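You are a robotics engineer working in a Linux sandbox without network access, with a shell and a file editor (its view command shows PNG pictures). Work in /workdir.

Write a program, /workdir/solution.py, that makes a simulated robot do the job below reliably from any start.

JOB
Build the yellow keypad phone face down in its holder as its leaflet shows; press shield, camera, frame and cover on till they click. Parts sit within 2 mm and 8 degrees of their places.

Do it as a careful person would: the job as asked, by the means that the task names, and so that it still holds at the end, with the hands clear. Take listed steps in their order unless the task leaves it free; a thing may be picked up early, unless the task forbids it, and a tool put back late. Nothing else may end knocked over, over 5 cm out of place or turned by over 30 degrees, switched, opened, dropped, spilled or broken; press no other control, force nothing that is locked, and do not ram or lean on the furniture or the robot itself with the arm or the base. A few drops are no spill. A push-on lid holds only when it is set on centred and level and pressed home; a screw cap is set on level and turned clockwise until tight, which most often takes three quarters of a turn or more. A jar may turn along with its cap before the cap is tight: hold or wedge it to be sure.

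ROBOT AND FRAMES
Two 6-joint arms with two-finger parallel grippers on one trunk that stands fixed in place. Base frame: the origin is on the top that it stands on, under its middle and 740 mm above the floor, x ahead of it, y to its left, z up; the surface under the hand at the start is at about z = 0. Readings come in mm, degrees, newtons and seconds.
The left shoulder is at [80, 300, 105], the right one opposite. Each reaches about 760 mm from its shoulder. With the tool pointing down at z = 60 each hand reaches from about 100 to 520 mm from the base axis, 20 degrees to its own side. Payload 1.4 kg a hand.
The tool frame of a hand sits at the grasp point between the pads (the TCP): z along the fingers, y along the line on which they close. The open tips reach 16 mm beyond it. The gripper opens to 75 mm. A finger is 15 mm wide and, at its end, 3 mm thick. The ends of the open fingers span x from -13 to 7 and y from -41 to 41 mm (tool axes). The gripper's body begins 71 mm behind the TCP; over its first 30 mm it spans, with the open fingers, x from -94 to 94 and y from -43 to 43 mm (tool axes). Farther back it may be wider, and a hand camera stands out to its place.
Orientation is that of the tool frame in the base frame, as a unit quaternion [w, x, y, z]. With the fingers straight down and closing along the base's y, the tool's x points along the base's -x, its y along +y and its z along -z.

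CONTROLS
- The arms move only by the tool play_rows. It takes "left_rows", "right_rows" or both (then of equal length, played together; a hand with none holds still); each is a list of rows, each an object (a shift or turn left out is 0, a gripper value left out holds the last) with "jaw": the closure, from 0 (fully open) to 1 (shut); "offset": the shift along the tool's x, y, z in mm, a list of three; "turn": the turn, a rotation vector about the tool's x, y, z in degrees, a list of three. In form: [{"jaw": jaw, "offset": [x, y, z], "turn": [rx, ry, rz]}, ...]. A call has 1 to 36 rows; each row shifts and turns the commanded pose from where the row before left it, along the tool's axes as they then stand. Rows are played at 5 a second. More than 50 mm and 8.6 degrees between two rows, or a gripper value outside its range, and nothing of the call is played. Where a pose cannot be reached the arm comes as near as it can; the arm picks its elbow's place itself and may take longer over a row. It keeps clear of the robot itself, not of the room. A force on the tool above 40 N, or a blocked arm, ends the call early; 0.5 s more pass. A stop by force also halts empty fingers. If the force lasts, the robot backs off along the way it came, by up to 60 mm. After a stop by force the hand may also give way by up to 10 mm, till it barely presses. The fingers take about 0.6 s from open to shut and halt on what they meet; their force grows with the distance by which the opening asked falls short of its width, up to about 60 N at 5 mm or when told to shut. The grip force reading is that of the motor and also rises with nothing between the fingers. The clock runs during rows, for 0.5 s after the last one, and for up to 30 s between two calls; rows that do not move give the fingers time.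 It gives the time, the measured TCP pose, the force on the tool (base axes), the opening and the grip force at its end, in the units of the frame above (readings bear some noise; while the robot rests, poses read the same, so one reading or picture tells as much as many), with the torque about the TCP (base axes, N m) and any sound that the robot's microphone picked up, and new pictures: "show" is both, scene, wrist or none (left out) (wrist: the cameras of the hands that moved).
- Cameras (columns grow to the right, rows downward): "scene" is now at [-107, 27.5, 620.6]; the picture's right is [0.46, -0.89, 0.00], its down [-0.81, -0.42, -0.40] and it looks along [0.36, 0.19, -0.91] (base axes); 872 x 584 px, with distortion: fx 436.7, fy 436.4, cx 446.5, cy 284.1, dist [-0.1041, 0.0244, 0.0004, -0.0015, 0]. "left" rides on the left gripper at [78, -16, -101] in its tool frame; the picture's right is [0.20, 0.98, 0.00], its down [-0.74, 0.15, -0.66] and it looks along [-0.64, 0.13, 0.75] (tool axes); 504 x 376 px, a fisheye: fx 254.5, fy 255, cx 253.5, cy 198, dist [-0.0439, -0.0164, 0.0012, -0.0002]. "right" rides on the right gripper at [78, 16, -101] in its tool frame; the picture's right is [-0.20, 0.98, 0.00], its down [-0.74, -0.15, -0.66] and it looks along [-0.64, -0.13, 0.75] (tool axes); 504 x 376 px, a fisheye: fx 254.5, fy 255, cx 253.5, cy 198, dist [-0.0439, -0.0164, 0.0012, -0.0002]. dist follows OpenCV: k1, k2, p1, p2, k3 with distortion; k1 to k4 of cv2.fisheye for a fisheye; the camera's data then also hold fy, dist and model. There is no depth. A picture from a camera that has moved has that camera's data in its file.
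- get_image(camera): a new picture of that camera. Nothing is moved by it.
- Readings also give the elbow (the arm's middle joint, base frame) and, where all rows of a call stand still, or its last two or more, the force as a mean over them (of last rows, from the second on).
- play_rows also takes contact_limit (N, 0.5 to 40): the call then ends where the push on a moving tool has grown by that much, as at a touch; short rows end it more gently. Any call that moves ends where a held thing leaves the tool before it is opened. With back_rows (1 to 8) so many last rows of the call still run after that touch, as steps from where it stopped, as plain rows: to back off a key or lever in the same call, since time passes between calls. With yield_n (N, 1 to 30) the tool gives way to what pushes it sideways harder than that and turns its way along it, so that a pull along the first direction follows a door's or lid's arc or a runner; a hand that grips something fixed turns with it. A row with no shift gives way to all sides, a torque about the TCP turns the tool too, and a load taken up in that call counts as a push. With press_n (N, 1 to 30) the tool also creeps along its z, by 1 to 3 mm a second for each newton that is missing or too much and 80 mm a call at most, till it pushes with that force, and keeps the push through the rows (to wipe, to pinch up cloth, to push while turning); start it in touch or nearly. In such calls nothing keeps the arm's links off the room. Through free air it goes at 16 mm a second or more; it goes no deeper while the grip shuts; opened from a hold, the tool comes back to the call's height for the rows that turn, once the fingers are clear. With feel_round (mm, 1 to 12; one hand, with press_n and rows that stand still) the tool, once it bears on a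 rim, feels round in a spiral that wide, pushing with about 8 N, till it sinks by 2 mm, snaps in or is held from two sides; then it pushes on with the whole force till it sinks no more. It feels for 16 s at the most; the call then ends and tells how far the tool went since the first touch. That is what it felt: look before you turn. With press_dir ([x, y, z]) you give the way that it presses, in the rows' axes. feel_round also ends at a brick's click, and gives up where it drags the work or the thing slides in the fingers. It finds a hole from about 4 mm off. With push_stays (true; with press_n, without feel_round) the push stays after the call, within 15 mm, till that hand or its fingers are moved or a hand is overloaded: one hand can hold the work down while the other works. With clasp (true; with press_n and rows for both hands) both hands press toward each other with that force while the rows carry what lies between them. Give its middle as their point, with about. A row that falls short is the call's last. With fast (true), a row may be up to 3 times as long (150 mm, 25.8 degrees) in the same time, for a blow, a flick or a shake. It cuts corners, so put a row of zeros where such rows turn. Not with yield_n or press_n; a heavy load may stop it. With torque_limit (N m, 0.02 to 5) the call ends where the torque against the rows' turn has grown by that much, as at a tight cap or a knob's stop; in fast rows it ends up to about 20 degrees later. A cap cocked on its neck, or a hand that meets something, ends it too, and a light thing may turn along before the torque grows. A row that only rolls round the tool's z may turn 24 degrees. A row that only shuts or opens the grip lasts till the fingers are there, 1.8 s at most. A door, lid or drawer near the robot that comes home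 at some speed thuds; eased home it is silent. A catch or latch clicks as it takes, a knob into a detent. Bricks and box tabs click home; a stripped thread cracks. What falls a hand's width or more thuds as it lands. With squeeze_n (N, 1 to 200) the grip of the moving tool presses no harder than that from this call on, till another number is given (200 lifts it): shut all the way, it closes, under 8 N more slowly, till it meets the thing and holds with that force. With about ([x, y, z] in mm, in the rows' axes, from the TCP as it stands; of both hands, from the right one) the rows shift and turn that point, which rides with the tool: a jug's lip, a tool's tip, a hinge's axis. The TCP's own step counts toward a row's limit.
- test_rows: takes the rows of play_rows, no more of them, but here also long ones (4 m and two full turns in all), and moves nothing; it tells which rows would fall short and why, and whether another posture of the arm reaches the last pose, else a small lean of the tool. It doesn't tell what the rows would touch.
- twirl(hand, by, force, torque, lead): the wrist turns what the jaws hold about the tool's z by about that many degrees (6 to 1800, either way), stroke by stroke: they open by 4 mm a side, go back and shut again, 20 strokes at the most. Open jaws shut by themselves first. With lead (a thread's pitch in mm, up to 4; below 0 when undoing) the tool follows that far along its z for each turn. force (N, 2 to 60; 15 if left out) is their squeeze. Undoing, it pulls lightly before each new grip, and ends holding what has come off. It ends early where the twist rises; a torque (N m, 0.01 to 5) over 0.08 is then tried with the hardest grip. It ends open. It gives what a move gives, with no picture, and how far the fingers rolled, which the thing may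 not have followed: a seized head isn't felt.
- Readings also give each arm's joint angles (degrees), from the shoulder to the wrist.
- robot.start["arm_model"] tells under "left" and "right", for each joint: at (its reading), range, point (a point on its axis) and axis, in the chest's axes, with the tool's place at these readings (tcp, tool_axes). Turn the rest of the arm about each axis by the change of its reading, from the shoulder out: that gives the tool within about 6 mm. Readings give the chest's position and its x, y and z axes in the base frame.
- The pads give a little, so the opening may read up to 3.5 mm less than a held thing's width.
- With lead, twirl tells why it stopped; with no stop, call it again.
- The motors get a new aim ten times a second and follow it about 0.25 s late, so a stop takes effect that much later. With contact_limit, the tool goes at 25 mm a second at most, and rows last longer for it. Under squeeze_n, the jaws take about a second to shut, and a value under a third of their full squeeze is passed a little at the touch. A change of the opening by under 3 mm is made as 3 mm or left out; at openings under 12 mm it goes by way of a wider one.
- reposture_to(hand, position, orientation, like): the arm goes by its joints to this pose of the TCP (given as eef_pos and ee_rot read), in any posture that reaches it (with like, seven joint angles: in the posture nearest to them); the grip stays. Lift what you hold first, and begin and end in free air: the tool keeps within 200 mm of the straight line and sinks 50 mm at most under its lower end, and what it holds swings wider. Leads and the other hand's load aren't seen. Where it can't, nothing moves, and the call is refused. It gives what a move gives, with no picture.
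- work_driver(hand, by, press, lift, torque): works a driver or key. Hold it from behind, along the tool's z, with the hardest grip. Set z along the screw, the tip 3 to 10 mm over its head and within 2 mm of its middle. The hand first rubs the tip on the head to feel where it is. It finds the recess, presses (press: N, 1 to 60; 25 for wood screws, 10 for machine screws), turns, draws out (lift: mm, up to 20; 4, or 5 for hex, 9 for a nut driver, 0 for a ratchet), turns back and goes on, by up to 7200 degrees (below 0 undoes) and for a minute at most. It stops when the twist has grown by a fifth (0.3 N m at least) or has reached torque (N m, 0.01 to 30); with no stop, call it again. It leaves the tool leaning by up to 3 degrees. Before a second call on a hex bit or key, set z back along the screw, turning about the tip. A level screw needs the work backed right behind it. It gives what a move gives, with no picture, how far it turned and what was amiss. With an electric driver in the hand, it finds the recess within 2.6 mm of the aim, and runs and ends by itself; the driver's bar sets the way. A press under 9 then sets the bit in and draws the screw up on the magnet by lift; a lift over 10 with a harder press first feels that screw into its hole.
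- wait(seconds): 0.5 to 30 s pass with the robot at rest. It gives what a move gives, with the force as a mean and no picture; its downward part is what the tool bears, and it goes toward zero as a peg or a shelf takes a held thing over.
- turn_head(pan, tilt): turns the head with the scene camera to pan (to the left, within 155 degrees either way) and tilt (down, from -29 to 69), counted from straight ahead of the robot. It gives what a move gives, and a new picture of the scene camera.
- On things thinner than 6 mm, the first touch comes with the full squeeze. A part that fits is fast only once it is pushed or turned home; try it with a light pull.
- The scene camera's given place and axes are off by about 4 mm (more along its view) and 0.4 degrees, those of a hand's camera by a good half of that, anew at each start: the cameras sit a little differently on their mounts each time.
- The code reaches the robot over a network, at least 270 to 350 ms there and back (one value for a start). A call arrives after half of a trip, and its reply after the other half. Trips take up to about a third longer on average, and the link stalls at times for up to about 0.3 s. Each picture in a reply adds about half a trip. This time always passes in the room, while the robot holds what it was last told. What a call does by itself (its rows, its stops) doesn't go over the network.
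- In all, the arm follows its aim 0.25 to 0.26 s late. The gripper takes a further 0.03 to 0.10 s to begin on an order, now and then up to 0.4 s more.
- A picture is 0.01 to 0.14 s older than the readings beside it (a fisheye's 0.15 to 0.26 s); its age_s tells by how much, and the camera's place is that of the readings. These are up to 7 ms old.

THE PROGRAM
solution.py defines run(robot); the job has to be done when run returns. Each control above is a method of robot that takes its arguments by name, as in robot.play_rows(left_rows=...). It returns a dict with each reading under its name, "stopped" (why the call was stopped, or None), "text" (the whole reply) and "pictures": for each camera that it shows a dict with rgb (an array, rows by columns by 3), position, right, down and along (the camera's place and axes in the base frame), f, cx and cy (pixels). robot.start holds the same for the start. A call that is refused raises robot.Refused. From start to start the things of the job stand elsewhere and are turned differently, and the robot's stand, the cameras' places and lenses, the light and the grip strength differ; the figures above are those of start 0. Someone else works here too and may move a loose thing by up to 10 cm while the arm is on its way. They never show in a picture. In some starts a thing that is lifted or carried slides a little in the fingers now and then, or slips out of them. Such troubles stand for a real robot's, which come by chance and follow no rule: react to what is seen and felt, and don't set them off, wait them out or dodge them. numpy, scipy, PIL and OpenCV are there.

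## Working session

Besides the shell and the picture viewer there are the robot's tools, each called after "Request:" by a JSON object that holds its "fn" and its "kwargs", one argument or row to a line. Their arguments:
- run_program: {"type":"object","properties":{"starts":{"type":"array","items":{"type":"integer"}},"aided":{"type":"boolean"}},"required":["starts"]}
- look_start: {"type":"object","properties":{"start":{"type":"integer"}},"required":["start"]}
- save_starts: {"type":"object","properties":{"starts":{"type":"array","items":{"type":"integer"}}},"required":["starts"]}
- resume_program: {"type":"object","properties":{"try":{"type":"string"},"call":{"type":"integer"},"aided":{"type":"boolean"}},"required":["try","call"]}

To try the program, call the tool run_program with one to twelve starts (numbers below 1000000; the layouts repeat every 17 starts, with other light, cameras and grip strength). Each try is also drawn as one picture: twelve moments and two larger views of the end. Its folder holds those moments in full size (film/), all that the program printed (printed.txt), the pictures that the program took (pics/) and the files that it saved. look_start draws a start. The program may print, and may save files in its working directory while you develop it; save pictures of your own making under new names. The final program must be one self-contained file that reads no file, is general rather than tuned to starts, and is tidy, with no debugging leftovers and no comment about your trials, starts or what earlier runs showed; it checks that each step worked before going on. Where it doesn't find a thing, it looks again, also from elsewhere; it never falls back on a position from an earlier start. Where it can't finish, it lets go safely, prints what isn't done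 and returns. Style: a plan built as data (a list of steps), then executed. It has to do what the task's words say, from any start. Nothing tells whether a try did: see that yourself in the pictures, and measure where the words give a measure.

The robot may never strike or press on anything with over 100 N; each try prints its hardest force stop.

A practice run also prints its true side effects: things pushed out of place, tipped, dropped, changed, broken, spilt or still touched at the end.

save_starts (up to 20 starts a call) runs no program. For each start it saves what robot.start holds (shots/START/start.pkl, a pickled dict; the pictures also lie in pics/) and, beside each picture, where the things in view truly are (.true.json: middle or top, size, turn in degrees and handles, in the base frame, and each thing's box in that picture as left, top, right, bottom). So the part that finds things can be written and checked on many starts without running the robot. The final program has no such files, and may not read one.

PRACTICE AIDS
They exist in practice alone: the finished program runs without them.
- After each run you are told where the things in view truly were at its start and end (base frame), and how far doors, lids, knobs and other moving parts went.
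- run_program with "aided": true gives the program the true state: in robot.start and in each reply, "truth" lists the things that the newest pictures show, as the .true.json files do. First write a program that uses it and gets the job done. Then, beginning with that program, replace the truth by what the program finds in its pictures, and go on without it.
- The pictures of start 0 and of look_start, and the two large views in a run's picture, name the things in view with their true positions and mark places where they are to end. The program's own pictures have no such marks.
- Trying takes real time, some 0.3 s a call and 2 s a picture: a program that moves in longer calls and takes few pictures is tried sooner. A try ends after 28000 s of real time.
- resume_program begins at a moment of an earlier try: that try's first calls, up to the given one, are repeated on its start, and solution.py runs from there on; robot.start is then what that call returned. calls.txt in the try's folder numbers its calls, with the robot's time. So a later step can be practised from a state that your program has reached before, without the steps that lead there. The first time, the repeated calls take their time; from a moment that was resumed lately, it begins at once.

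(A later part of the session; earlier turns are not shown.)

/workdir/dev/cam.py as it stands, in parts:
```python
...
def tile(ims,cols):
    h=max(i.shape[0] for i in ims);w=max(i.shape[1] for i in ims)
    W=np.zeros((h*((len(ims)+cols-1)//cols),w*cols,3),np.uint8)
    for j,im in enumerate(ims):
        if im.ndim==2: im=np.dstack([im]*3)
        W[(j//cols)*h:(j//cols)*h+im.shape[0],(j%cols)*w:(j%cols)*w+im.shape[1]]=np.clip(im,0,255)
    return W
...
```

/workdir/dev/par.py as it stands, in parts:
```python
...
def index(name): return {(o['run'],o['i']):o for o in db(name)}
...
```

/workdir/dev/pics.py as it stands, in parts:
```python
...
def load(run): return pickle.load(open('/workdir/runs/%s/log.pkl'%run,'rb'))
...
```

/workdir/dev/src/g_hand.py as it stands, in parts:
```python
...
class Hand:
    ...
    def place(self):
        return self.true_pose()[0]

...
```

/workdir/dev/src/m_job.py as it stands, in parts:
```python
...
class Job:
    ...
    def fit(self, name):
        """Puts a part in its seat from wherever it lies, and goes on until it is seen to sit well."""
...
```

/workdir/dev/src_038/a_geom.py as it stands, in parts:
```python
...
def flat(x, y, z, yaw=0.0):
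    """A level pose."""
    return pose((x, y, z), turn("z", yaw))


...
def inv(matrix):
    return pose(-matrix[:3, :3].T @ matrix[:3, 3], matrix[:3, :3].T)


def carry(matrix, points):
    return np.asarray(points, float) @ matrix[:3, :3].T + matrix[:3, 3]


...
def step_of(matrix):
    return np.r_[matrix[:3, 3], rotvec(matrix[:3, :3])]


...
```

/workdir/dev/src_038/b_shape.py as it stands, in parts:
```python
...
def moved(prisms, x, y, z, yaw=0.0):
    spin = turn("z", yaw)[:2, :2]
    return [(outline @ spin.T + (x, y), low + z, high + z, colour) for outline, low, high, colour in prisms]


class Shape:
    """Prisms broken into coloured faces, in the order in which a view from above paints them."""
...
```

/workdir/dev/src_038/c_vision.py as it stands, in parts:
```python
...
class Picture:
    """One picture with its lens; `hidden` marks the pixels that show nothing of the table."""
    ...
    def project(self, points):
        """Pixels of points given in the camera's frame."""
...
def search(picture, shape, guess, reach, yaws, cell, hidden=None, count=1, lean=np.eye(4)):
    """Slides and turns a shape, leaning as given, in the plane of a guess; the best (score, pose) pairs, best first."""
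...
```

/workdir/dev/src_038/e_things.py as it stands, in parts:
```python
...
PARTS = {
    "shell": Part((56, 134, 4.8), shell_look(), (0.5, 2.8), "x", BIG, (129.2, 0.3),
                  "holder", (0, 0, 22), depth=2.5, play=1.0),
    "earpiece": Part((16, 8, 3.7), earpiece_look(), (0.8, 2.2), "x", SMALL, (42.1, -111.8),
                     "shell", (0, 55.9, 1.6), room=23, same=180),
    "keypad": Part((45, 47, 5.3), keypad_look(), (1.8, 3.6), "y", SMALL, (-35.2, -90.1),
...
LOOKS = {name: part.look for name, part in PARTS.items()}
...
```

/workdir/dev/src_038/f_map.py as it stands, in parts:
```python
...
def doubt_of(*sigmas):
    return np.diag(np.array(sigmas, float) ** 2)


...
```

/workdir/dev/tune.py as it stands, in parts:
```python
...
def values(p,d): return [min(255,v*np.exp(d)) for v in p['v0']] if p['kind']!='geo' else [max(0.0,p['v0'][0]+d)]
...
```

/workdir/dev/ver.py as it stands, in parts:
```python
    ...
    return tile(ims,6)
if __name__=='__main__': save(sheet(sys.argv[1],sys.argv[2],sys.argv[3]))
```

```bash
cd /workdir/dev; cat pics.py; grep -n "^def \|^class " ../solution.py; sed -n '/^class Picture/,/^class \|^def /p' ../solution.py | head -80
```

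```text
import sys
from w import *
def load(run): return pickle.load(open('/workdir/runs/%s/log.pkl'%run,'rb'))
def sheet(run,calls,cols=3,crop=(110,60,400,330),scale=1.5):
    LOG,_=load(run); ims=[]
    for i in calls:
        for c,p in LOG[i][2]['pictures'].items():
            im=unslim(p)['rgb']
            if c!='scene' and crop: im=im[crop[1]:crop[3],crop[0]:crop[2]]
            im=cv2.resize(im,None,fx=scale,fy=scale,interpolation=cv2.INTER_CUBIC); cv2.putText(im,'%d %s'%(i,c),(5,18),0,0.6,(255,0,0),2); ims.append(im)
    save(tile(ims,cols))
def obs(run,name):
    LOG,OBS=load(run); out=[]
    for o in OBS:
        if o['name']==name and o['camera']!='scene' and o['camera'].split()[0] in LOG[o['i']][2]['pictures']:
            p=Picture(unslim(LOG[o['i']][2]['pictures'][o['camera'].split()[0]]),o['camera'])
            o['p']=p; o['hid']=np.unpackbits(o['hidden'])[:p.hidden.size].reshape(p.hidden.shape); o['run']=run; out.append(o)
    return out
22:def turn(axis, degrees):
28:def rotvec(rotation):
33:def pose(position=(0, 0, 0), rotation=None):
41:def flat(x, y, z, yaw=0.0):
46:def raised(place, rise):
50:def inv(matrix):
54:def carry(matrix, points):
58:def nudge(step):
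63:def step_of(matrix):
67:def yaw_of(matrix):
71:def tilt_of(matrix):
75:def wrap(degrees, period=360.0):
79:def upright(axes):
85:def skew(v):
89:def adjoint(matrix):
99:def box(x, y, width, length, low, high, colour, radius=0.0):
109:def disc(x, y, diameter, low, high, colour):
114:def panel(x, y, width, low, high, colour):
119:def ring(outer, inner):
125:def guides(x, y, width, length, leg_x, leg_y, thick, low, high, colour):
135:def moved(prisms, x, y, z, yaw=0.0):
140:class Shape:
179:class Picture:
220:class Painting:
228:class Sheet:
271:def blur(image, sigma):
275:def spread(image, weight, sigma):
280:def contrast(image, valid, floor=2.5):
288:def grain(image, valid, floor=1.5):
295:def outline_grain(cover):
301:def agreement(one, other):
307:def grow(mask, cells):
312:def lit(colours, inside, image):
320:def dress(front, back, image, valid, cell, soft):
342:def tone_of(shown, meant):
348:def likeness(front, image, valid, soft):
365:def preference(picture, shapes, place):
378:class Fit:
395:def fit(picture, shape, guess, doubt, cell, start=None, hidden=None, window=None, backdrop=None, rounds=9):
448:def search(picture, shape, guess, reach, yaws, cell, hidden=None, count=1, lean=np.eye(4)):
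496:def hand_pose(tips, yaw, pitch=0.0):
501:class Chain:
562:def shell_look():
580:def board_look():
596:def frame_look():
613:def cover_look():
621:def keypad_look():
630:def display_look():
636:def shield_look():
644:def battery_look():
652:def sim_look():
657:def earpiece_look():
662:def camera_look():
667:def motor_look():
672:def lamp_look():
677:def speaker_look():
683:def holder_look():
694:def housing_rack_look():
701:def small_rack_look():
709:def standing_look(look, length, thickness, height):
720:def overturned_look(look):
727:class Part:
803:def finger_section(height, width, side):
810:def fingers_look(width):
818:def doubt_of(*sigmas):
822:class Map:
931:class Trouble(Exception):
935:class Gone(Trouble):
939:class Missed(Trouble):
943:class Stuck(Exception):
947:class Hand:
1161:def assemble(world, name, without=None):
1171:def stack_of(world, name):
1176:def root_of(world, name):
1180:def cover_of(world, picture, name):
1188:def observe(world, picture, name, hidden, without=None, least=0.36, slack=None, over=None):
1228:def observe_fingers(world, hand):
1241:def fixture_at(world, place, margin):
1249:def radius_of(name):
1253:def underside(name, inset=0.0):
1260:class Relief:
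1291:class Bench:
1439:class Lead:
1446:def postures_of(name):
1450:def leans(posture, place):
1454:def loose_doubt(posture, place):
1460:def promise(posture, found):
1467:def resting_places(relief, eye, posture, place):
1477:def sightings(world, view, postures, plane, reach, leaning):
1502:def triangulate(world, views, lead):
1521:def oddness(relief, posture, place):
1529:def weigh_up(world, views, name, lead):
1540:def right_way(views, name, lead):
1554:def settle(world, name):
1565:class Finder:
1682:class Berth:
1692:class Grasp:
1703:class Move:
1711:def hold_for(part, axis, yaw, pitch, shift, tips):
1719:def landing(name, hold, tip):
1730:def finger_sweep(width, opening):
1740:class Planner:
1867:def nearest_seat(world, name):
1872:def lie_of(world, name):
1877:def pick(bench, move):
1931:def insert(bench, move):
1968:def lay_down(bench, move):
1988:def release(bench, move, opening):
1998:def misfit(world, name, proud):
2007:def pin(world, name, proud=0.0):
2016:def leanings(world, picture, name):
2031:def inspect(bench, names, clicked, allowed):
2056:def coax(bench, name):
2072:def press(bench, name, spot, clicked):
2099:class Job:
2293:def run(robot):
class Picture:
    """One picture with its lens; `hidden` marks the pixels that show nothing of the table."""

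    def __init__(self, data, camera):
        self.camera = camera
        self.rgb = np.asarray(data["rgb"], np.float32)
        self.read = pose(data["position"], upright([data["right"], data["down"], data["along"]]))
        self.focal = np.array([data["f"], data.get("fy", data["f"])])
        self.centre = np.array([data["cx"], data["cy"]])
        self.dist = np.array(data["dist"], float)
        self.fisheye = data["model"] == "fisheye"
        self.hidden = np.zeros(self.rgb.shape[:2], np.uint8)
        if self.fisheye:
            rows, columns = np.indices(self.hidden.shape)
            self.hidden[np.hypot(columns - self.centre[0], rows - self.centre[1]) > 0.93 * self.focal[0]] = 1

    def project(self, points):
        """Pixels of points given in the camera's frame."""
        k = self.dist
        if self.fisheye:
            radius = np.hypot(points[..., 0], points[..., 1]) + 1e-9
            angle = np.minimum(np.arctan2(radius, points[..., 2]), 1.4)
            a2 = angle * angle
            bent = angle * (1 + a2 * (k[0] + a2 * (k[1] + a2 * (k[2] + a2 * k[3]))))
            return points[..., :2] * (bent / radius)[..., None] * self.focal + self.centre
        depth = np.maximum(points[..., 2], 1.0)
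        x, y = np.clip(points[..., 0] / depth, -1.6, 1.6), np.clip(points[..., 1] / depth, -1.6, 1.6)
        r2 = x * x + y * y
        bent = 1 + r2 * (k[0] + r2 * (k[1] + r2 * k[4]))
        return np.stack([x * bent + 2 * k[2] * x * y + k[3] * (r2 + 2 * x * x),
                         y * bent + k[2] * (r2 + 2 * y * y) + 2 * k[3] * x * y], -1) * self.focal + self.centre

    def outline(self, points):
        """The pixels covered by the convex hull of points given in the camera's frame."""
        hull = cv2.convexHull((points[:, :2] / np.maximum(points[:, 2:], 1.0)).astype(np.float32))[:, 0]
        edge = np.concatenate([np.linspace(a, b, 8, endpoint=False) for a, b in zip(hull, np.roll(hull, -1, 0))])
        pixels = self.project(np.c_[edge, np.ones(len(edge))])
        return cv2.fillPoly(np.zeros_like(self.hidden), [np.round(pixels * 16).astype(np.int32)], 1, shift=4)


@dataclass
class Painting:
```

```bash
cd /workdir/dev; cat w.py; sed -n '378,494p;727,802p;1161,1170p' ../solution.py
```

```text
# loads the final-style sources for offline work
import glob, pickle, time, json, os
for f in sorted(glob.glob('/workdir/dev/src/*.py')): exec(compile(open(f).read(),f,'exec'))
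from cam import tile, save
np.set_printoptions(linewidth=200,suppress=True,precision=2)
def unslim(p): return dict(p,rgb=cv2.imdecode(np.frombuffer(p['rgb'],np.uint8),1)) if isinstance(p['rgb'],bytes) else p
def unslim_reply(o): return dict(o,pictures={c:unslim(p) for c,p in (o.get('pictures') or {}).items()})
def tpose(t): return flat(*t['centre'][:2],t['foot_top_z'][0],t['yaw'])
S8=[0,1,2,3,4,5,6,8,10,12,13,14]
NAMES={'shell':'front shell','keypad':'rubber keypad','display':'display module','earpiece':'blue earpiece','board':'circuit board','lamp':'torch lamp','motor':'vibration motor','speaker':'ringer speaker','sim':'sim card','battery':'green battery','shield':'shield can','camera':'square camera','frame':'inner frame','cover':'battery cover'}
def show(p,shape,T,cell=0.5,window=None,hidden=None):
    lo,hi=window or (shape.low-8,shape.high+8)
    sh=Sheet(np.array(lo),np.array(hi),shape.level,cell); im,val=sh.sample(p,T,hidden); c,cv=sh.paint(shape,inv(T)[:3,3])
    return np.hstack([(im*(0.4+0.8*val[...,None]))[::-1],dress(c,cv,im,val,0.45/cell)[::-1]*1.2])
class Fake:
    def __init__(s,start): s.start=start
class Fit:
    place: np.ndarray        # the thing's pose in the camera's frame
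    information: np.ndarray  # what the picture told about that pose
    match: float = 0.0       # 1 where picture and model agree fully
    seen: float = 0.0        # the share of the thing's edges that is in view
    pattern: float = 0.0
    outline: float = 0.0
    tone: float = 0.0
    surprise: float = 0.0    # how far it lies from the guess, in standard deviations
    taken: bool = False      # whether the map has accepted it

    @property
    def likeness(self):
        """How surely it is this thing and no other."""
        return (self.pattern + self.outline) / 2 * min(1.0, self.seen / 0.6)


def fit(picture, shape, guess, doubt, cell, start=None, hidden=None, window=None, backdrop=None, rounds=9):
    """Aligns a shape with the picture.

    `guess` is its pose in the camera's frame and `doubt` the covariance of that guess in its own frame.
    `backdrop` is the shape and pose of what it lies on.
    """
    low, high = (shape.low, shape.high) if window is None else window
    margin = 10 * cell + 0.8 * max(shape.high[2] - shape.level, min(shape.level - shape.low[2], 8))
    sheet = Sheet(np.subtract(low, margin), np.add(high, margin), shape.level, cell)
    blocks = sheet.points(4).reshape(-1, 3)
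    thing, firm = guess if start is None else start, np.linalg.inv(doubt)
    soft = max(0.5, SOFT * np.linalg.norm(carry(thing, blocks.mean(0))) / picture.focal[0] / cell)
    for index in range(rounds):
        eye = inv(thing)[:3, 3]
        if index % 3 == 0:
            front = sheet.paint(shape, eye)
        back = backdrop and sheet.paint(backdrop[0], eye, inv(thing) @ backdrop[1])
        image, valid = sheet.sample(picture, thing, hidden)
        if back:
            ceiling = shape.high[2] + 2 + np.abs((inv(backdrop[1]) @ thing)[2, :2]) @ shape.high[:2]
            valid *= ~grow(back.heights > ceiling, 1)
        model, bare = dress(front, back, image, valid, cell, soft)
        seen, drawn = contrast(image, valid), contrast(model, valid)
        use = grow(front.cover > 0.01, 3) * ~grow(valid < 0.5, 1)
        weight = use * (0.03 + np.clip(agreement(seen, drawn), 0, 1) ** 2)
        gy, gx = np.gradient(drawn, axis=(0, 1))
        error = drawn - seen
        sums = np.stack([(a * b).sum(-1) * weight for a, b in
                         ((gx, gx), (gx, gy), (gy, gy), (gx, error), (gy, error))], -1).astype(np.float32)
        sums = sums.reshape(sheet.size[1] // 4, 4, sheet.size[0] // 4, 4, 5).sum((1, 3)).reshape(-1, 5)
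        keep = sums[:, 0] + sums[:, 2] > 1e-4
        sums, spots = sums[keep], blocks[keep]
        motion = np.zeros((len(spots), 3, 6))
        motion[:, :, :3] = np.eye(3)
        motion[:, :, 3:] = np.cross(np.eye(3)[None], spots[:, None]).transpose(0, 2, 1) * np.pi / 180
        slant = (spots - eye)[:, :2] / (spots - eye)[:, 2:]
        flow = (motion[:, :2] - slant[..., None] * motion[:, 2:]) / cell
        information = np.einsum("nia,nij,njb->ab", flow, sums[:, [[0, 1], [1, 2]]], flow, optimize=True) * TRUST
        pull = np.einsum("nia,ni->a", flow, sums[:, 3:]) * TRUST
        step = np.linalg.solve(information + firm, 1.3 * pull - firm @ step_of(inv(guess) @ thing))
        thing = thing @ nudge(step)
        if index >= 3 and np.abs(flow @ step).max(initial=0) < 0.06:
            break
    if backdrop:
        bare = contrast(bare, valid)
        seen, drawn = seen - bare, drawn - bare
    power = (drawn * drawn).sum(-1) * use
    match = (agreement(seen, drawn) * power).sum() / (power.sum() + 1e-3)
    edges = np.abs(np.gradient(front.colours, axis=(0, 1))).sum((0, 3)).clip(0, 60)
    share = (valid * edges).sum() / (edges.sum() + 1e-3)
    return Fit(thing, information, float(match), float(share), *likeness(front, image, valid, soft))


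def search(picture, shape, guess, reach, yaws, cell, hidden=None, count=1, lean=np.eye(4)):
    """Slides and turns a shape, leaning as given, in the plane of a guess; the best (score, pose) pairs, best first."""
    radius = np.hypot(*np.maximum(-shape.low, shape.high)[:2]) + 6 * cell
    field = Sheet(np.full(2, -reach - radius), np.full(2, reach + radius), shape.level, cell)
    image, valid = field.sample(picture, guess, hidden)
    if not valid.any():
        return []
    seen, edges = contrast(image, valid), grain(image, valid)
    energy = (seen * seen).sum(-1) + 0.35
    eye = inv(guess)[:3, 3]
    soft = max(0.4, SOFT * np.linalg.norm(eye) / picture.focal[0] / cell)
    found, tone, core = [], None, (int(0.35 * (shape.high - shape.low)[:2].min() / cell) * 2 + 1,) * 2
    for yaw in yaws:
        posture = flat(0, 0, 0, yaw) @ lean
        extent = np.minimum(np.abs(carry(posture, shape.points)).max(0) + 5 * cell, radius)
        patch = Sheet(-extent, extent, shape.level, cell)
        front = patch.paint(shape, eye, posture)
        inside, outline = (front.cover > 0.99).astype(np.float32), outline_grain(front.cover)[0]
        drawn = contrast(spread(front.colours, inside, soft), inside)
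        power = (drawn * drawn).sum(-1) + 1e-6
        level = np.maximum(cv2.matchTemplate(energy, power / power.sum(), cv2.TM_CCORR), 0.35)
        scores = 0.55 * cv2.matchTemplate(seen, drawn / max(power.sum(), 30), cv2.TM_CCORR) / np.sqrt(level)
        length = np.linalg.norm(outline, axis=-1).sum() + 1e-6
        scores += 0.45 * cv2.matchTemplate(edges, outline / length, cv2.TM_CCORR)
        rows, columns = np.indices(scores.shape)
        if tone is None:
            meant = cv2.blur(spread(front.colours, inside, soft), core)[patch.size[1] // 2, patch.size[0] // 2]
            tone = 0.4 + 0.6 * tone_of(cv2.blur(image, core), meant)
        scores *= tone[rows + patch.size[1] // 2, columns + patch.size[0] // 2]
        x, y = columns * cell + field.origin[0] - patch.origin[0], rows * cell + field.origin[1] - patch.origin[1]
        scores[np.maximum(np.abs(x), np.abs(y)) > reach] = -1
        for _ in range(count):
            best = np.unravel_index(scores.argmax(), scores.shape)
            found.append((float(scores[best]), guess @ pose((x[best], y[best], 0)) @ posture))
            scores[np.hypot(x - x[best], y - y[best]) < radius / 2] = -1
    distinct = []
    for score, thing in sorted(found, key=lambda pair: -pair[0]):
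        if all(np.linalg.norm(thing[:3, 3] - other[:3, 3]) > radius / 2 for _, other in distinct):
            distinct.append((score, thing))
    return distinct[:count]


# ---------------------------------------------------------------- kinematics

# The hand's frame lies between the finger ends: z up the fingers, y along their closing, x away from the camera.
HAND = pose((0, 0, 17.8), np.diag([-1.0, 1.0, -1.0]))

class Part:
    size: tuple             # width, length and height of what the fingers take hold of
    look: list
    tips: tuple             # least and greatest height of the finger ends over its underside when it is held
    grips: str = "x"        # the axes along which the fingers may close to put it in its seat, best first
    rack: str = None        # the rack that has a slot for it
    slot: tuple = None
    host: str = None        # what it goes into
    seat: tuple = None
    depth: float = 1.6      # how high over its seat it is when it, or the fingers, meet the guides
    play: float = 0.5       # how far it can shift in its seat
    room: float = 75.0      # the most that the fingers may open round it in its seat
    proud: float = 0.0      # how high it sits until it has clicked
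    same: int = 360         # the least turn after which it is the same again
    squeeze: float = 20.0
    give: float = 3.5       # the most that the pads give in a sound grip: they give more on a bare corner
    card: bool = False      # so light and thin that one finger alone would flick it away
    spots: tuple = ()       # where to press it home

    @property
    def tiny(self):
        """Whether it is narrower than a finger, and hardly covers enough pixels to show its height."""
        return min(self.size[:2]) < 10


RACK_TOP = 13.0
BIG, SMALL = "housing rack", "small rack"
PARTS = {
    "shell": Part((56, 134, 4.8), shell_look(), (0.5, 2.8), "x", BIG, (129.2, 0.3),
                  "holder", (0, 0, 22), depth=2.5, play=1.0),
    "earpiece": Part((16, 8, 3.7), earpiece_look(), (0.8, 2.2), "x", SMALL, (42.1, -111.8),
                     "shell", (0, 55.9, 1.6), room=23, same=180),
    "keypad": Part((45, 47, 5.3), keypad_look(), (1.8, 3.6), "y", SMALL, (-35.2, -90.1),
                   "shell", (0, -31.9, 0.2), room=56),
    "display": Part((42, 52, 3.6), display_look(), (0.0, 1.9), "x", SMALL, (-35.2, -7.9),
                    "shell", (0, 21.1, 1.6), room=45.5),
    "board": Part((48, 125, 1.3), board_look(), (-1.5, -0.2), "x", BIG, (43, 0.3),
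                  "shell", (0, -0.1, 6.15), depth=2.5),
    "camera": Part((9, 9, 3.6), camera_look(), (0.8, 2.1), "x", SMALL, (42.1, -36.8),
                   "board", (0, 53.2, 1.1), room=15, proud=1.1, same=90, spots=((0, 0, 3.9),)),
    "shield": Part((26, 18, 3.6), shield_look(), (0.0, 1.8), "yx", SMALL, (42.1, -76),
                   "board", (7, 33.2, 1.2), proud=1.2, same=180, spots=((0, 0, 3.6),)),
    "motor": Part((7, 15, 4.2), motor_look(), (0.8, 2.4), "xy", SMALL, (42.1, 38.5),
                  "board", (-16, 33.1, 1.1), same=180),
    "lamp": Part((8, 8, 3.5), lamp_look(), (0.6, 1.9), "x", SMALL, (42.1, 0.3),
                 "board", (-16, 53.2, 1.1), room=15, same=90),
    "sim": Part((25, 15, 0.8), sim_look(), (-3.0, -1.8), "yx", SMALL, (42.1, 116.6),
                "board", (0, -10, 1.1), depth=3.0, squeeze=12, give=1.1, card=True),
    "speaker": Part((22, 15, 4), speaker_look(), (0.3, 2.2), "yx", SMALL, (42.1, 78.6),
                    "board", (2, -52, 1.1), same=180),
    "frame": Part((56, 134, 5), frame_look(), (0.5, 2.8), "x", BIG, (-43.4, 0.2),
                  "shell", (0, -0.1, 4.3), depth=2.0, proud=1.0, spots=((0, 26, 8.9), (0, -44, 8.9))),
    "battery": Part((38, 56, 4.9), battery_look(), (0.3, 2.8), "x", SMALL, (-35.2, 78.6),
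                    "frame", (0, -9, 4.9), depth=3.3),
    "cover": Part((56, 134, 7), cover_look(), (1.0, 4.0), "x", BIG, (-129.4, 0.2),
                  "frame", (0, 0, 5.0), depth=3.0, proud=1.2, spots=((0, 0, 7), (0, 40, 7), (0, -40, 7))),
}
SIDE, OVER = " on its side", " upside down"
for small in ("earpiece", "camera", "shield", "motor", "lamp", "speaker"):
    level = PARTS[small]
    standing = max(level.size[:2]), level.size[2], min(level.size[:2])
    long_axes = "".join(axis for axis, size in zip("xy", level.size) if size == standing[0])
    PARTS[small + SIDE] = Part(standing, standing_look(level.look, *standing), standing[2] / 2 + np.array([-1.5, 0.5]))
    PARTS[small + OVER] = Part(level.size, overturned_look(level.look), level.tips, long_axes, same=level.same)
LOOKS = {name: part.look for name, part in PARTS.items()}
LOOKS.update({"holder": holder_look(), BIG: housing_rack_look(), SMALL: small_rack_look()})
FIXTURES = ("holder", BIG, SMALL)
RACK_HALVES = {BIG: [(85, 0, 0), (-85, 0, 0)], SMALL: [(0, -65, 0), (0, 65, 0)]}

# A finger's cross-sections: height over its end, near and far edge, inner and outer face.
FINGER_SECTIONS = np.array([(1.8, -6.4, 4.6, 0, 2.6), (4.8, -6.3, 7.5, 0, 3.35), (9.8, -6.2, 12.2, 0.1, 4.3),
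                            (17.8, -6.2, 19.6, 0.3, 5.6), (29.8, -6.4, 30, 0.9, 7.8), (43.8, -6.4, 41.5, 1.7, 13.7),
                            (57.8, -6, 52, 2.7, 21), (73.8, -6, 52, 2.7, 27)])
PALM = np.array([(x, y, z) for x in (10, 45) for y in (-52, 52) for z in (70, 125)], float)


def assemble(world, name, without=None):
    """The prisms of a thing with all that lies on it."""
    prisms = list(LOOKS[name])
    for child in world.children(name):
        if child != without:
            place = world.places[child]
            prisms += moved(assemble(world, child, without), *place[:3, 3], yaw_of(place))
    return prisms
```

```bash
cd /workdir/dev; cat > fin.py <<'EOF'
from w import *
import sys
from multiprocessing import Pool
HY={0:170,2:170,10:170,13:170,5:-80}; HY.update({k:-30 for k in (1,4,7,9,11,16)}); HY.update({k:-130 for k in (3,6,8,12,14,15)})
def seat(n): 
    p=PARTS[n]; s=flat(*p.seat)
    return s if p.host=='holder' else seat(p.host)@s
def model(names,skip=None):
    pr=list(LOOKS['holder'])
    for n in names:
        if n!=skip: pr+=moved(LOOKS[n],*seat(n)[:3,3])
    return pr
A=['shell','earpiece','keypad','display']; B=['shell','board','shield','camera','motor','lamp','sim','speaker']; C=['shell','board','frame','battery']
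def pic(f):
    d=json.load(open(f[:-4]+'.json')); d['rgb']=cv2.imread(f)[...,::-1].copy(); return Picture(d,f.split('_')[-1][:-4]),d['rgb']
def one(s):
    d=glob.glob(f'/workdir/runs/04*_start{s}')[0]; H=flat(345,HY[s%17],0,-90)
    fs=[f for f in sorted(glob.glob(d+'/pics/*.png')) if 'scene' not in f]; out={}
    for key,names,lo,hi in (('A',A,0.15,0.55),('B',B,0.6,0.97),('C',C,0.8,1.0)):
        sh=Shape(model(names)); c=[]
        for f in fs[int(lo*len(fs)):int(hi*len(fs))]:
            j=json.load(open(f[:-4]+'.json')); v=np.array([345,HY[s%17],30])-j['position']; r=np.linalg.norm(v)
            if r>260 or v@j['along']/r<0.75: continue
            P,_=pic(f); g=inv(P.read)@H
            for sc,t in search(P,sh,g,25,range(-8,9,4),2.0): c.append((sc,f,t))
        best=[]
        for sc,f,t in sorted(c,key=lambda x:-x[0])[:14]:
            P,_=pic(f); F=fit(P,sh,t,doubt_of(5,5,8,4,4,4),1.0); F=fit(P,sh,t,doubt_of(5,5,8,4,4,4),0.5,start=F.place)
            res={}
            for n in names[1:]:
                if n=='board' and key=='C': continue
                q=fit(P,Shape(LOOKS[n]),F.place@seat(n),doubt_of(1.5,1.5,0.05,0.1,0.1,6),0.3,backdrop=(Shape(model([m for m in names if names.index(m)<names.index(n) or PARTS[m].host==PARTS[n].host],n)),F.place))
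                res[n]=(step_of(inv(F.place@seat(n))@q.place),q.match)
            best.append((F.match+min(m for _,m in res.values()),f,F.place,res))
        out[key]=max(best,key=lambda x:x[0])
    return s,out
if __name__=='__main__':
    cv2.setNumThreads(1)
    R=dict(Pool(os.cpu_count()).map(one,[int(a) for a in sys.argv[1:]])); pickle.dump(R,open('fin.pkl','wb'))
    for key in 'ABC':
        ims=[]
        for s,o in R.items():
            _,f,T,res=o[key]; P,im=pic(f); w,l,k=74,150,2.6
            x,y=np.meshgrid(np.arange(-w/2,w/2,1/k),np.arange(l/2,-l/2,-1/k))
            u=P.project(carry(T,np.c_[x.ravel(),y.ravel(),np.full(x.size,28 if key=='A' else 32)])).reshape(*x.shape,2).astype(np.float32)
            t=cv2.remap(im,u[...,0],u[...,1],cv2.INTER_CUBIC); cv2.putText(t,'%d/%s'%(s,f.split('/')[-1][:3]),(3,14),0,0.5,(255,0,0),2); ims.append(t)
            print(key,s,f.split('/')[-1][:3],' '.join('%s %.1f/%.0f/m%.2f'%(n[:4],np.hypot(*v[:2]),v[5],m) for n,(v,m) in res.items()))
        cv2.imwrite(f'/workdir/dev/fin_{key}.png',np.asarray(tile(ims,6)).astype(np.uint8)[...,::-1])
EOF
nproc; time OMP_NUM_THREADS=1 OPENBLAS_NUM_THREADS=1 python3 fin.py 85 86 87 88 89 90 91 92 93 94 95 96
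```

```text
2
A 85 142 earp 0.4/0/m0.90 keyp 0.1/1/m0.94 disp 0.2/-0/m0.92
A 86 180 earp 0.0/2/m0.88 keyp 0.2/-0/m0.94 disp 0.4/-0/m0.92
A 87 174 earp 0.3/1/m0.90 keyp 0.1/0/m0.96 disp 0.1/-0/m0.92
A 88 151 earp 0.5/-2/m0.87 keyp 0.1/-0/m0.95 disp 0.0/-0/m0.92
A 89 165 earp 0.6/0/m0.91 keyp 0.2/-0/m0.95 disp 0.4/-0/m0.94
A 90 155 earp 0.4/-0/m0.84 keyp 0.2/-0/m0.93 disp 0.0/0/m0.92
A 91 180 earp 0.3/2/m0.88 keyp 0.2/0/m0.95 disp 0.3/-0/m0.91
A 92 167 earp 0.4/1/m0.86 keyp 0.2/-0/m0.94 disp 0.2/-0/m0.93
A 93 204 earp 0.5/1/m0.90 keyp 0.2/0/m0.95 disp 0.1/0/m0.94
A 94 162 earp 0.3/-1/m0.88 keyp 0.2/-0/m0.94 disp 0.2/-0/m0.92
A 95 189 earp 0.1/0/m0.91 keyp 0.2/-0/m0.95 disp 0.1/-0/m0.92
A 96 165 earp 0.3/1/m0.89 keyp 0.2/0/m0.94 disp 0.1/-0/m0.94
B 85 458 boar 0.1/0/m0.68 shie 0.1/-0/m0.91 came 0.1/2/m0.80 moto 0.3/0/m0.92 lamp 0.1/-0/m0.92 sim 0.3/0/m0.94 spea 0.2/1/m0.93
B 86 468 boar 0.2/-0/m0.70 shie 0.1/-0/m0.96 came 0.3/1/m0.86 moto 0.1/2/m0.94 lamp 0.1/-0/m0.95 sim 0.2/0/m0.96 spea 0.4/0/m0.85
B 87 434 boar 0.1/0/m0.69 shie 0.1/0/m0.91 came 0.4/-1/m0.82 moto 0.1/1/m0.91 lamp 0.2/-1/m0.91 sim 0.2/-1/m0.95 spea 0.4/1/m0.95
B 88 388 boar 0.2/-0/m0.70 shie 0.4/-0/m0.93 came 0.2/-3/m0.87 moto 0.3/1/m0.85 lamp 0.5/-0/m0.93 sim 0.3/0/m0.94 spea 0.3/1/m0.94
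B 89 387 boar 0.1/0/m0.69 shie 0.1/0/m0.93 came 0.5/-1/m0.84 moto 0.3/0/m0.95 lamp 0.6/-2/m0.93 sim 0.2/-1/m0.95 spea 0.1/1/m0.91
B 90 438 boar 0.3/-0/m0.71 shie 0.4/-2/m0.93 came 0.5/-2/m0.86 moto 0.6/-0/m0.87 lamp 0.6/-0/m0.95 sim 0.4/-0/m0.90 spea 0.4/1/m0.91
B 91 438 boar 0.3/0/m0.69 shie 0.1/0/m0.92 came 0.4/0/m0.79 moto 0.9/1/m0.92 lamp 0.6/-0/m0.94 sim 0.1/-0/m0.94 spea 0.6/2/m0.84
B 92 498 boar 0.2/-0/m0.68 shie 0.1/1/m0.94 came 0.1/2/m0.84 moto 0.5/1/m0.93 lamp 0.2/3/m0.95 sim 0.3/0/m0.94 spea 0.3/1/m0.84
B 93 425 boar 0.2/-0/m0.69 shie 0.2/-0/m0.94 came 0.3/-2/m0.83 moto 0.2/-1/m0.95 lamp 0.2/-3/m0.95 sim 0.2/-0/m0.95 spea 0.2/1/m0.80
B 94 455 boar 0.0/0/m0.70 shie 0.3/0/m0.93 came 0.5/-3/m0.86 moto 0.4/-1/m0.83 lamp 0.3/1/m0.93 sim 0.2/0/m0.88 spea 0.3/-1/m0.93
B 95 436 boar 0.1/0/m0.70 shie 0.1/0/m0.92 came 0.4/-2/m0.83 moto 0.3/1/m0.90 lamp 0.1/-2/m0.92 sim 0.2/-1/m0.96 spea 0.5/1/m0.95
B 96 433 boar 0.2/-0/m0.69 shie 0.1/0/m0.93 came 0.5/-2/m0.82 moto 0.5/-0/m0.93 lamp 0.5/-2/m0.94 sim 0.3/-1/m0.94 spea 0.1/2/m0.87
C 85 516 fram 0.3/0/m0.89 batt 0.2/0/m0.87
C 86 524 fram 0.2/-0/m0.88 batt 0.3/0/m0.87
C 87 476 fram 0.2/0/m0.90 batt 0.3/-0/m0.86
C 88 452 fram 0.1/-0/m0.87 batt 0.3/0/m0.87
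C 89 451 fram 0.1/0/m0.86 batt 0.3/0/m0.88
C 90 516 fram 0.1/-0/m0.86 batt 0.3/0/m0.84
C 91 545 fram 0.1/-0/m0.84 batt 0.3/-0/m0.85
C 92 558 fram 0.1/0/m0.84 batt 0.2/1/m0.86
C 93 491 fram 0.0/-0/m0.87 batt 0.3/0/m0.89
C 94 516 fram 0.1/-0/m0.85 batt 0.2/0/m0.88
C 95 484 fram 0.1/0/m0.91 batt 0.2/-0/m0.88
C 96 492 fram 0.0/0/m0.85 batt 0.4/1/m0.88
real	6m34.573s
user	12m30.808s
sys	0m10.987s
```

View /workdir/dev/fin_A.png

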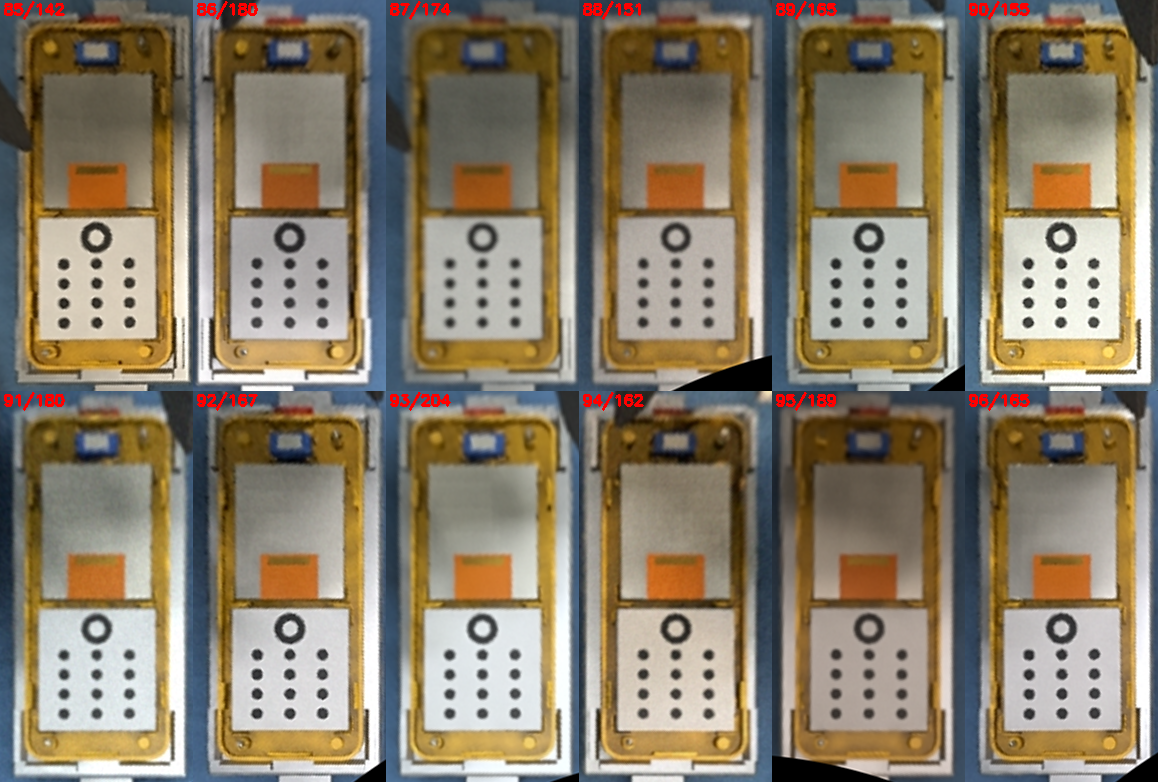

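View /workdir/dev/fin_B.png

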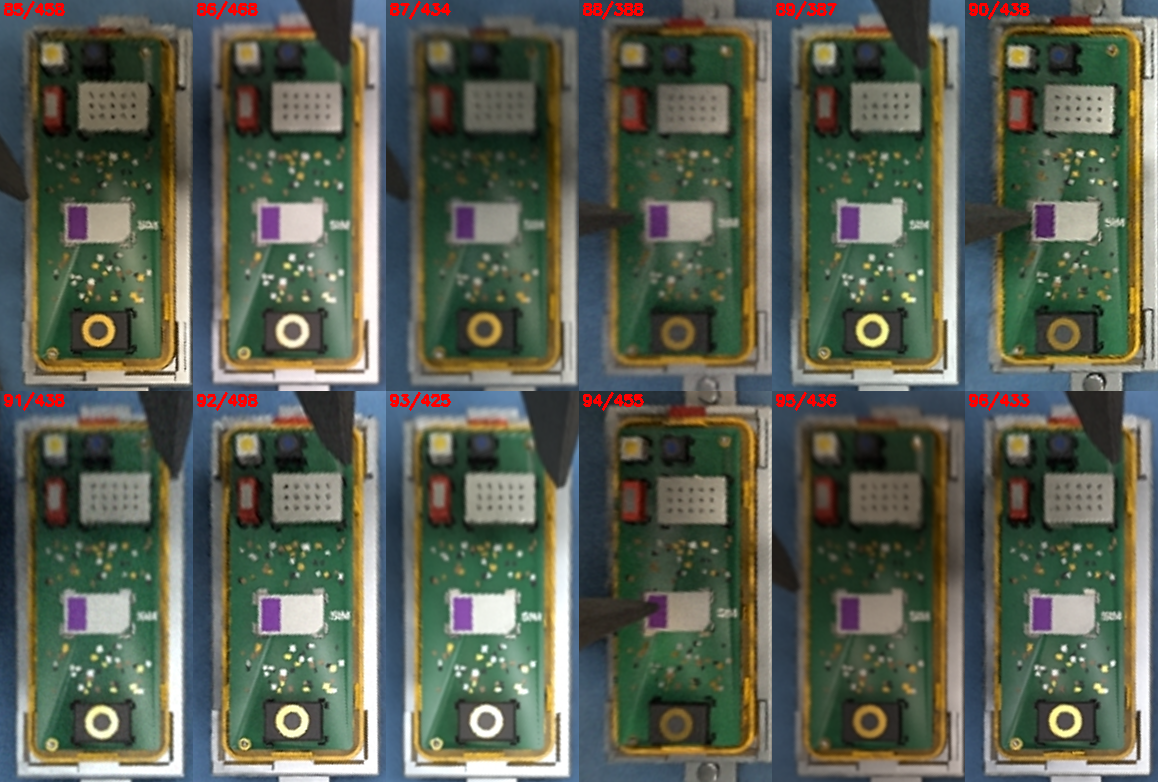

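View /workdir/dev/fin_C.png

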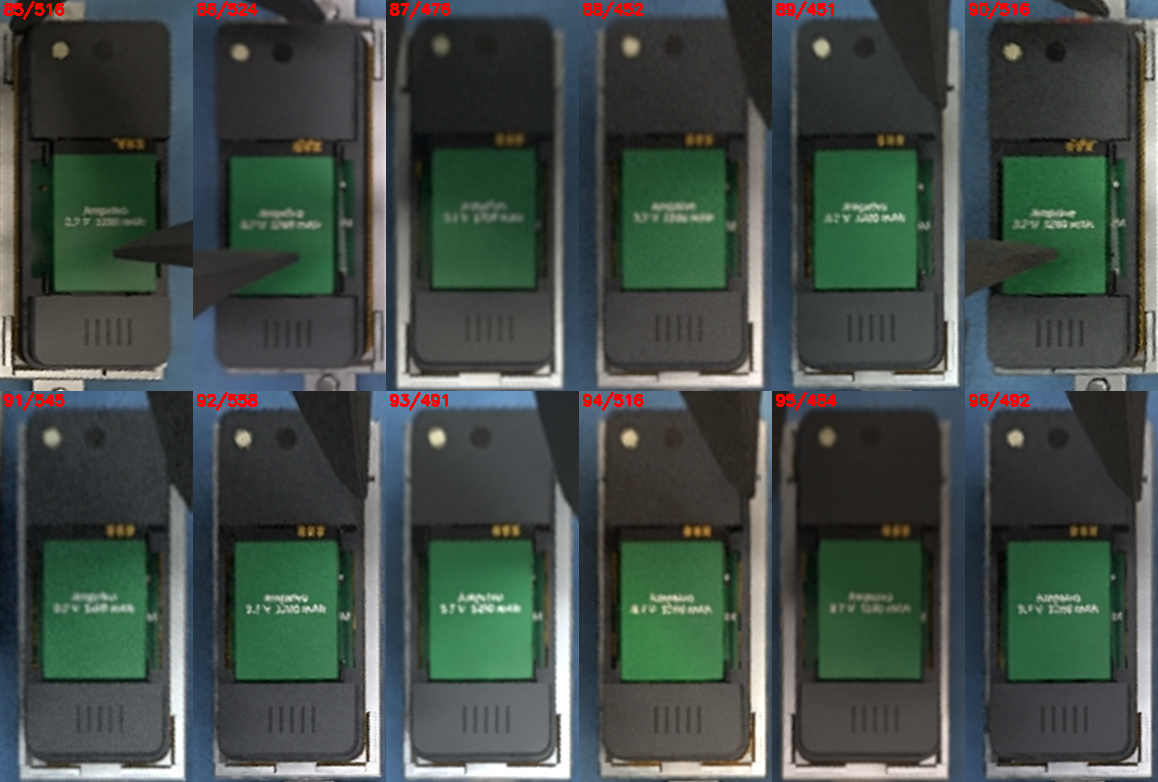

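```bash
cd /workdir/dev; grep -n "^HIGH\|^CLEAR\|HIGH\b.*=" ../solution.py | head; sed -n '1877,1997p' ../solution.py
```

```text
1285:CLEAR = 56.0            # height at which the finger ends travel over the work
1286:HIGH = 115.0            # height at which they clear everything else on the table
def pick(bench, move):
    """Takes a part by its sides and lifts it."""
    world, hand, name, grasp, part = bench.world, move.hand, move.name, move.grasp, PARTS[move.name]
    axis, planned = grasp.kind[0], world.places[name]
    width, window = part.size[axis], (part.tips[1] - part.tips[0]) / 2

    def goal():
        return world.pose(name) @ grasp.hold

    relief, sweep = Relief(world), finger_sweep(width - 6, grasp.opening + 6)
    hover = 6.5 - min(0.0, *(relief.gaps(goal() @ pose((x, 0, 0)), sweep).min() for x in (-3, 3)))
    bench.travel(hand, goal(), hover + 19, opening=grasp.opening)
    if not bench.look(hand, name, slack=doubt_of(4, 4, 0.3, 0.3, 0.3, 5)):
        raise Gone(f"the {name} is not where it was")
    if np.linalg.norm((world.places[name] - planned)[:2, 3]) > 4:
        raise Trouble(f"the {name} has shifted")
    hand.drive(hand.stance(goal()) + hand.shoulder(hover), look=True)
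    for _ in range(4):
        if not bench.look(hand, name):
            raise Gone(f"the {name} is not where it was")
        if hand.trim(goal(), (grasp.opening - width) / 8, 2.0):
            break
    on_floor = grasp.clearance < 2.5 and world.parents[name] != part.host
    if on_floor:
        hand.sink(hand.place[2, 3] - goal()[2, 3] + grasp.clearance + 1, look=True)
        bench.look(hand, name)
        bench.feel(hand, name, raised(grasp.hold, -grasp.clearance), 2.5)
    if not on_floor or grasp.clearance > window + 0.1 or abs(hand.place[2, 3] - goal()[2, 3] + grasp.clearance) > 1:
        too_high = 0
        for attempt in itertools.count():
            slack = window + 0.08 * max(attempt - 3, 0)
            if hand.trim(goal(), 0.9 + 0.05 * attempt, 1.0 + 0.1 * attempt, (-slack, slack)):
                break
            seen = bench.look(hand, name)
            too_high = too_high + 1 if hand.place[2, 3] > goal()[2, 3] + slack + 0.3 else 0
            blocked = too_high > 3 or attempt and hand.place[2, 3] > goal()[2, 3] + 6
            if not seen or blocked or attempt > 10 or tilt_of(inv(goal()) @ hand.place) > 6:
                raise Missed(f"the fingers do not get round the {name}")
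    for spare in (3.6, 0.3, 3.5, 0.1) if part.card else ():     # centres it between the fingers
        hand.grip(width + spare)
    hand.grip(0, part.squeeze)
    if not grasp.least < hand.width < width + 1.5:
        raise Missed(f"the fingers did not close on the {name}")
    order = [0, 1, 2, 3, 4, 5] if axis else [1, 0, 2, 4, 3, 5]
    world.hand_to(name, hand.side)
    world.loosen(name, doubt_of(*np.array([0.3, 3, 0.2, 3, 0.7, 5])[order]))
    world.measure(hand.side, name, inv(grasp.hold), np.array([99, 0.1, 99, 0.3, 99, 0.3])[order])
    hand.holding = name
    hand.drive(hand.over(hand.angles, 25), [hand.angles + hand.shoulder(8)], look=True)
    if hand.width < width - 3.5:
        raise Missed(f"the {name} did not come up with the fingers")
    bench.look(hand, name)


def insert(bench, move):
    """Lines the held part up over its seat by sight, sets it down there and lets go."""
    world, hand, name, part, seat = bench.world, move.hand, move.name, PARTS[move.name], move.berth.place

    def goal(rise=0.0):
        return raised(world.pose(part.host) @ seat @ world.pose(hand.side, name), rise)

    for rise in (22, 34):
        bench.travel(hand, goal(), rise)
        if bench.look(hand, part.host, name, slack=SHIFTED):
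            break
    else:
        raise Trouble(f"the {name} and the {part.host} are not both to be seen")
    hand.drive(hand.stance(goal(part.depth)) + hand.shoulder(12), look=True)
    bench.look(hand, part.host, name)
    hand.drive(hand.stance(goal(part.depth)) + hand.shoulder(6), look=True)
    for jitter in ((0, 0), (0, 0), (0.5, 0), (-0.5, 0), None):
        for attempt in range(8):
            bench.look(hand, part.host)
            within = part.play * (0.45 + 0.04 * attempt)
            twist = np.degrees(2 * within / max(part.size[:2]))
            if hand.trim(pose((*(jitter or (0, 0)), 0)) @ goal(part.depth), within, twist):
                break
        hand.sink(hand.place[2, 3] - goal()[2, 3], look=True)
        bench.look(hand, part.host, name)
        lie = inv(seat) @ world.pose(name, part.host)
        ray = lie[:3, 3] - (inv(seat) @ world.pose(hand.camera, part.host))[:3, 3]
        height = np.clip(lie[2, 3], 0, part.depth + part.proud + 2 * part.card)
        offset = lie[:2, 3] + ray[:2] / ray[2] * (height - lie[2, 3])
        floor = (world.pose(part.host) @ seat)[2, 3] + 1.0 + 0.6 * part.tiny
        low = lie[2, 3] < 0.7 * part.depth + part.proud + 2.5 * part.card or hand.place[2, 3] < floor
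        if jitter is None or low and np.abs(offset).max() < part.play + 0.15:
            break
        hand.rise(7, look=True)
    release(bench, move, min(max(12.2, part.size[move.grasp.kind[0]] + 4.5), part.room))


def lay_down(bench, move):
    """Sets the held part down on a rack."""
    world, hand, name, berth = bench.world, move.hand, move.name, move.berth
    place = berth.place @ landing(name, move.grasp.hold, berth.tip)

    def goal():
        return world.pose(berth.host) @ place @ world.pose(hand.side, name)

    bench.travel(hand, goal(), 22)
    bench.look(hand, berth.host, name)
    hand.drive(hand.stance(goal()) + hand.shoulder(8), look=True)
    for _ in range(3):
        bench.look(hand, berth.host)
        if hand.trim(goal(), 0.7, 3):
            break
    hand.sink(hand.place[2, 3] - goal()[2, 3])
    release(bench, move, max(14, PARTS[name].size[move.grasp.kind[0]] + 8))
    world.put(name, berth.host, berth.place, doubt_of(1.5, 1.5, 0.15, 0.3, 0.3, 4))


def release(bench, move, opening):
    """Takes the strain off the hand, lets go of the held part and draws the fingers up clear of it."""
    hand = move.hand
    hand.play([hand.ease()] * 2)
    hand.grip(opening)
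    bench.world.hand_to(move.name, move.berth.host)
    hand.holding = None
    hand.rise(16, pace=0.2)
```

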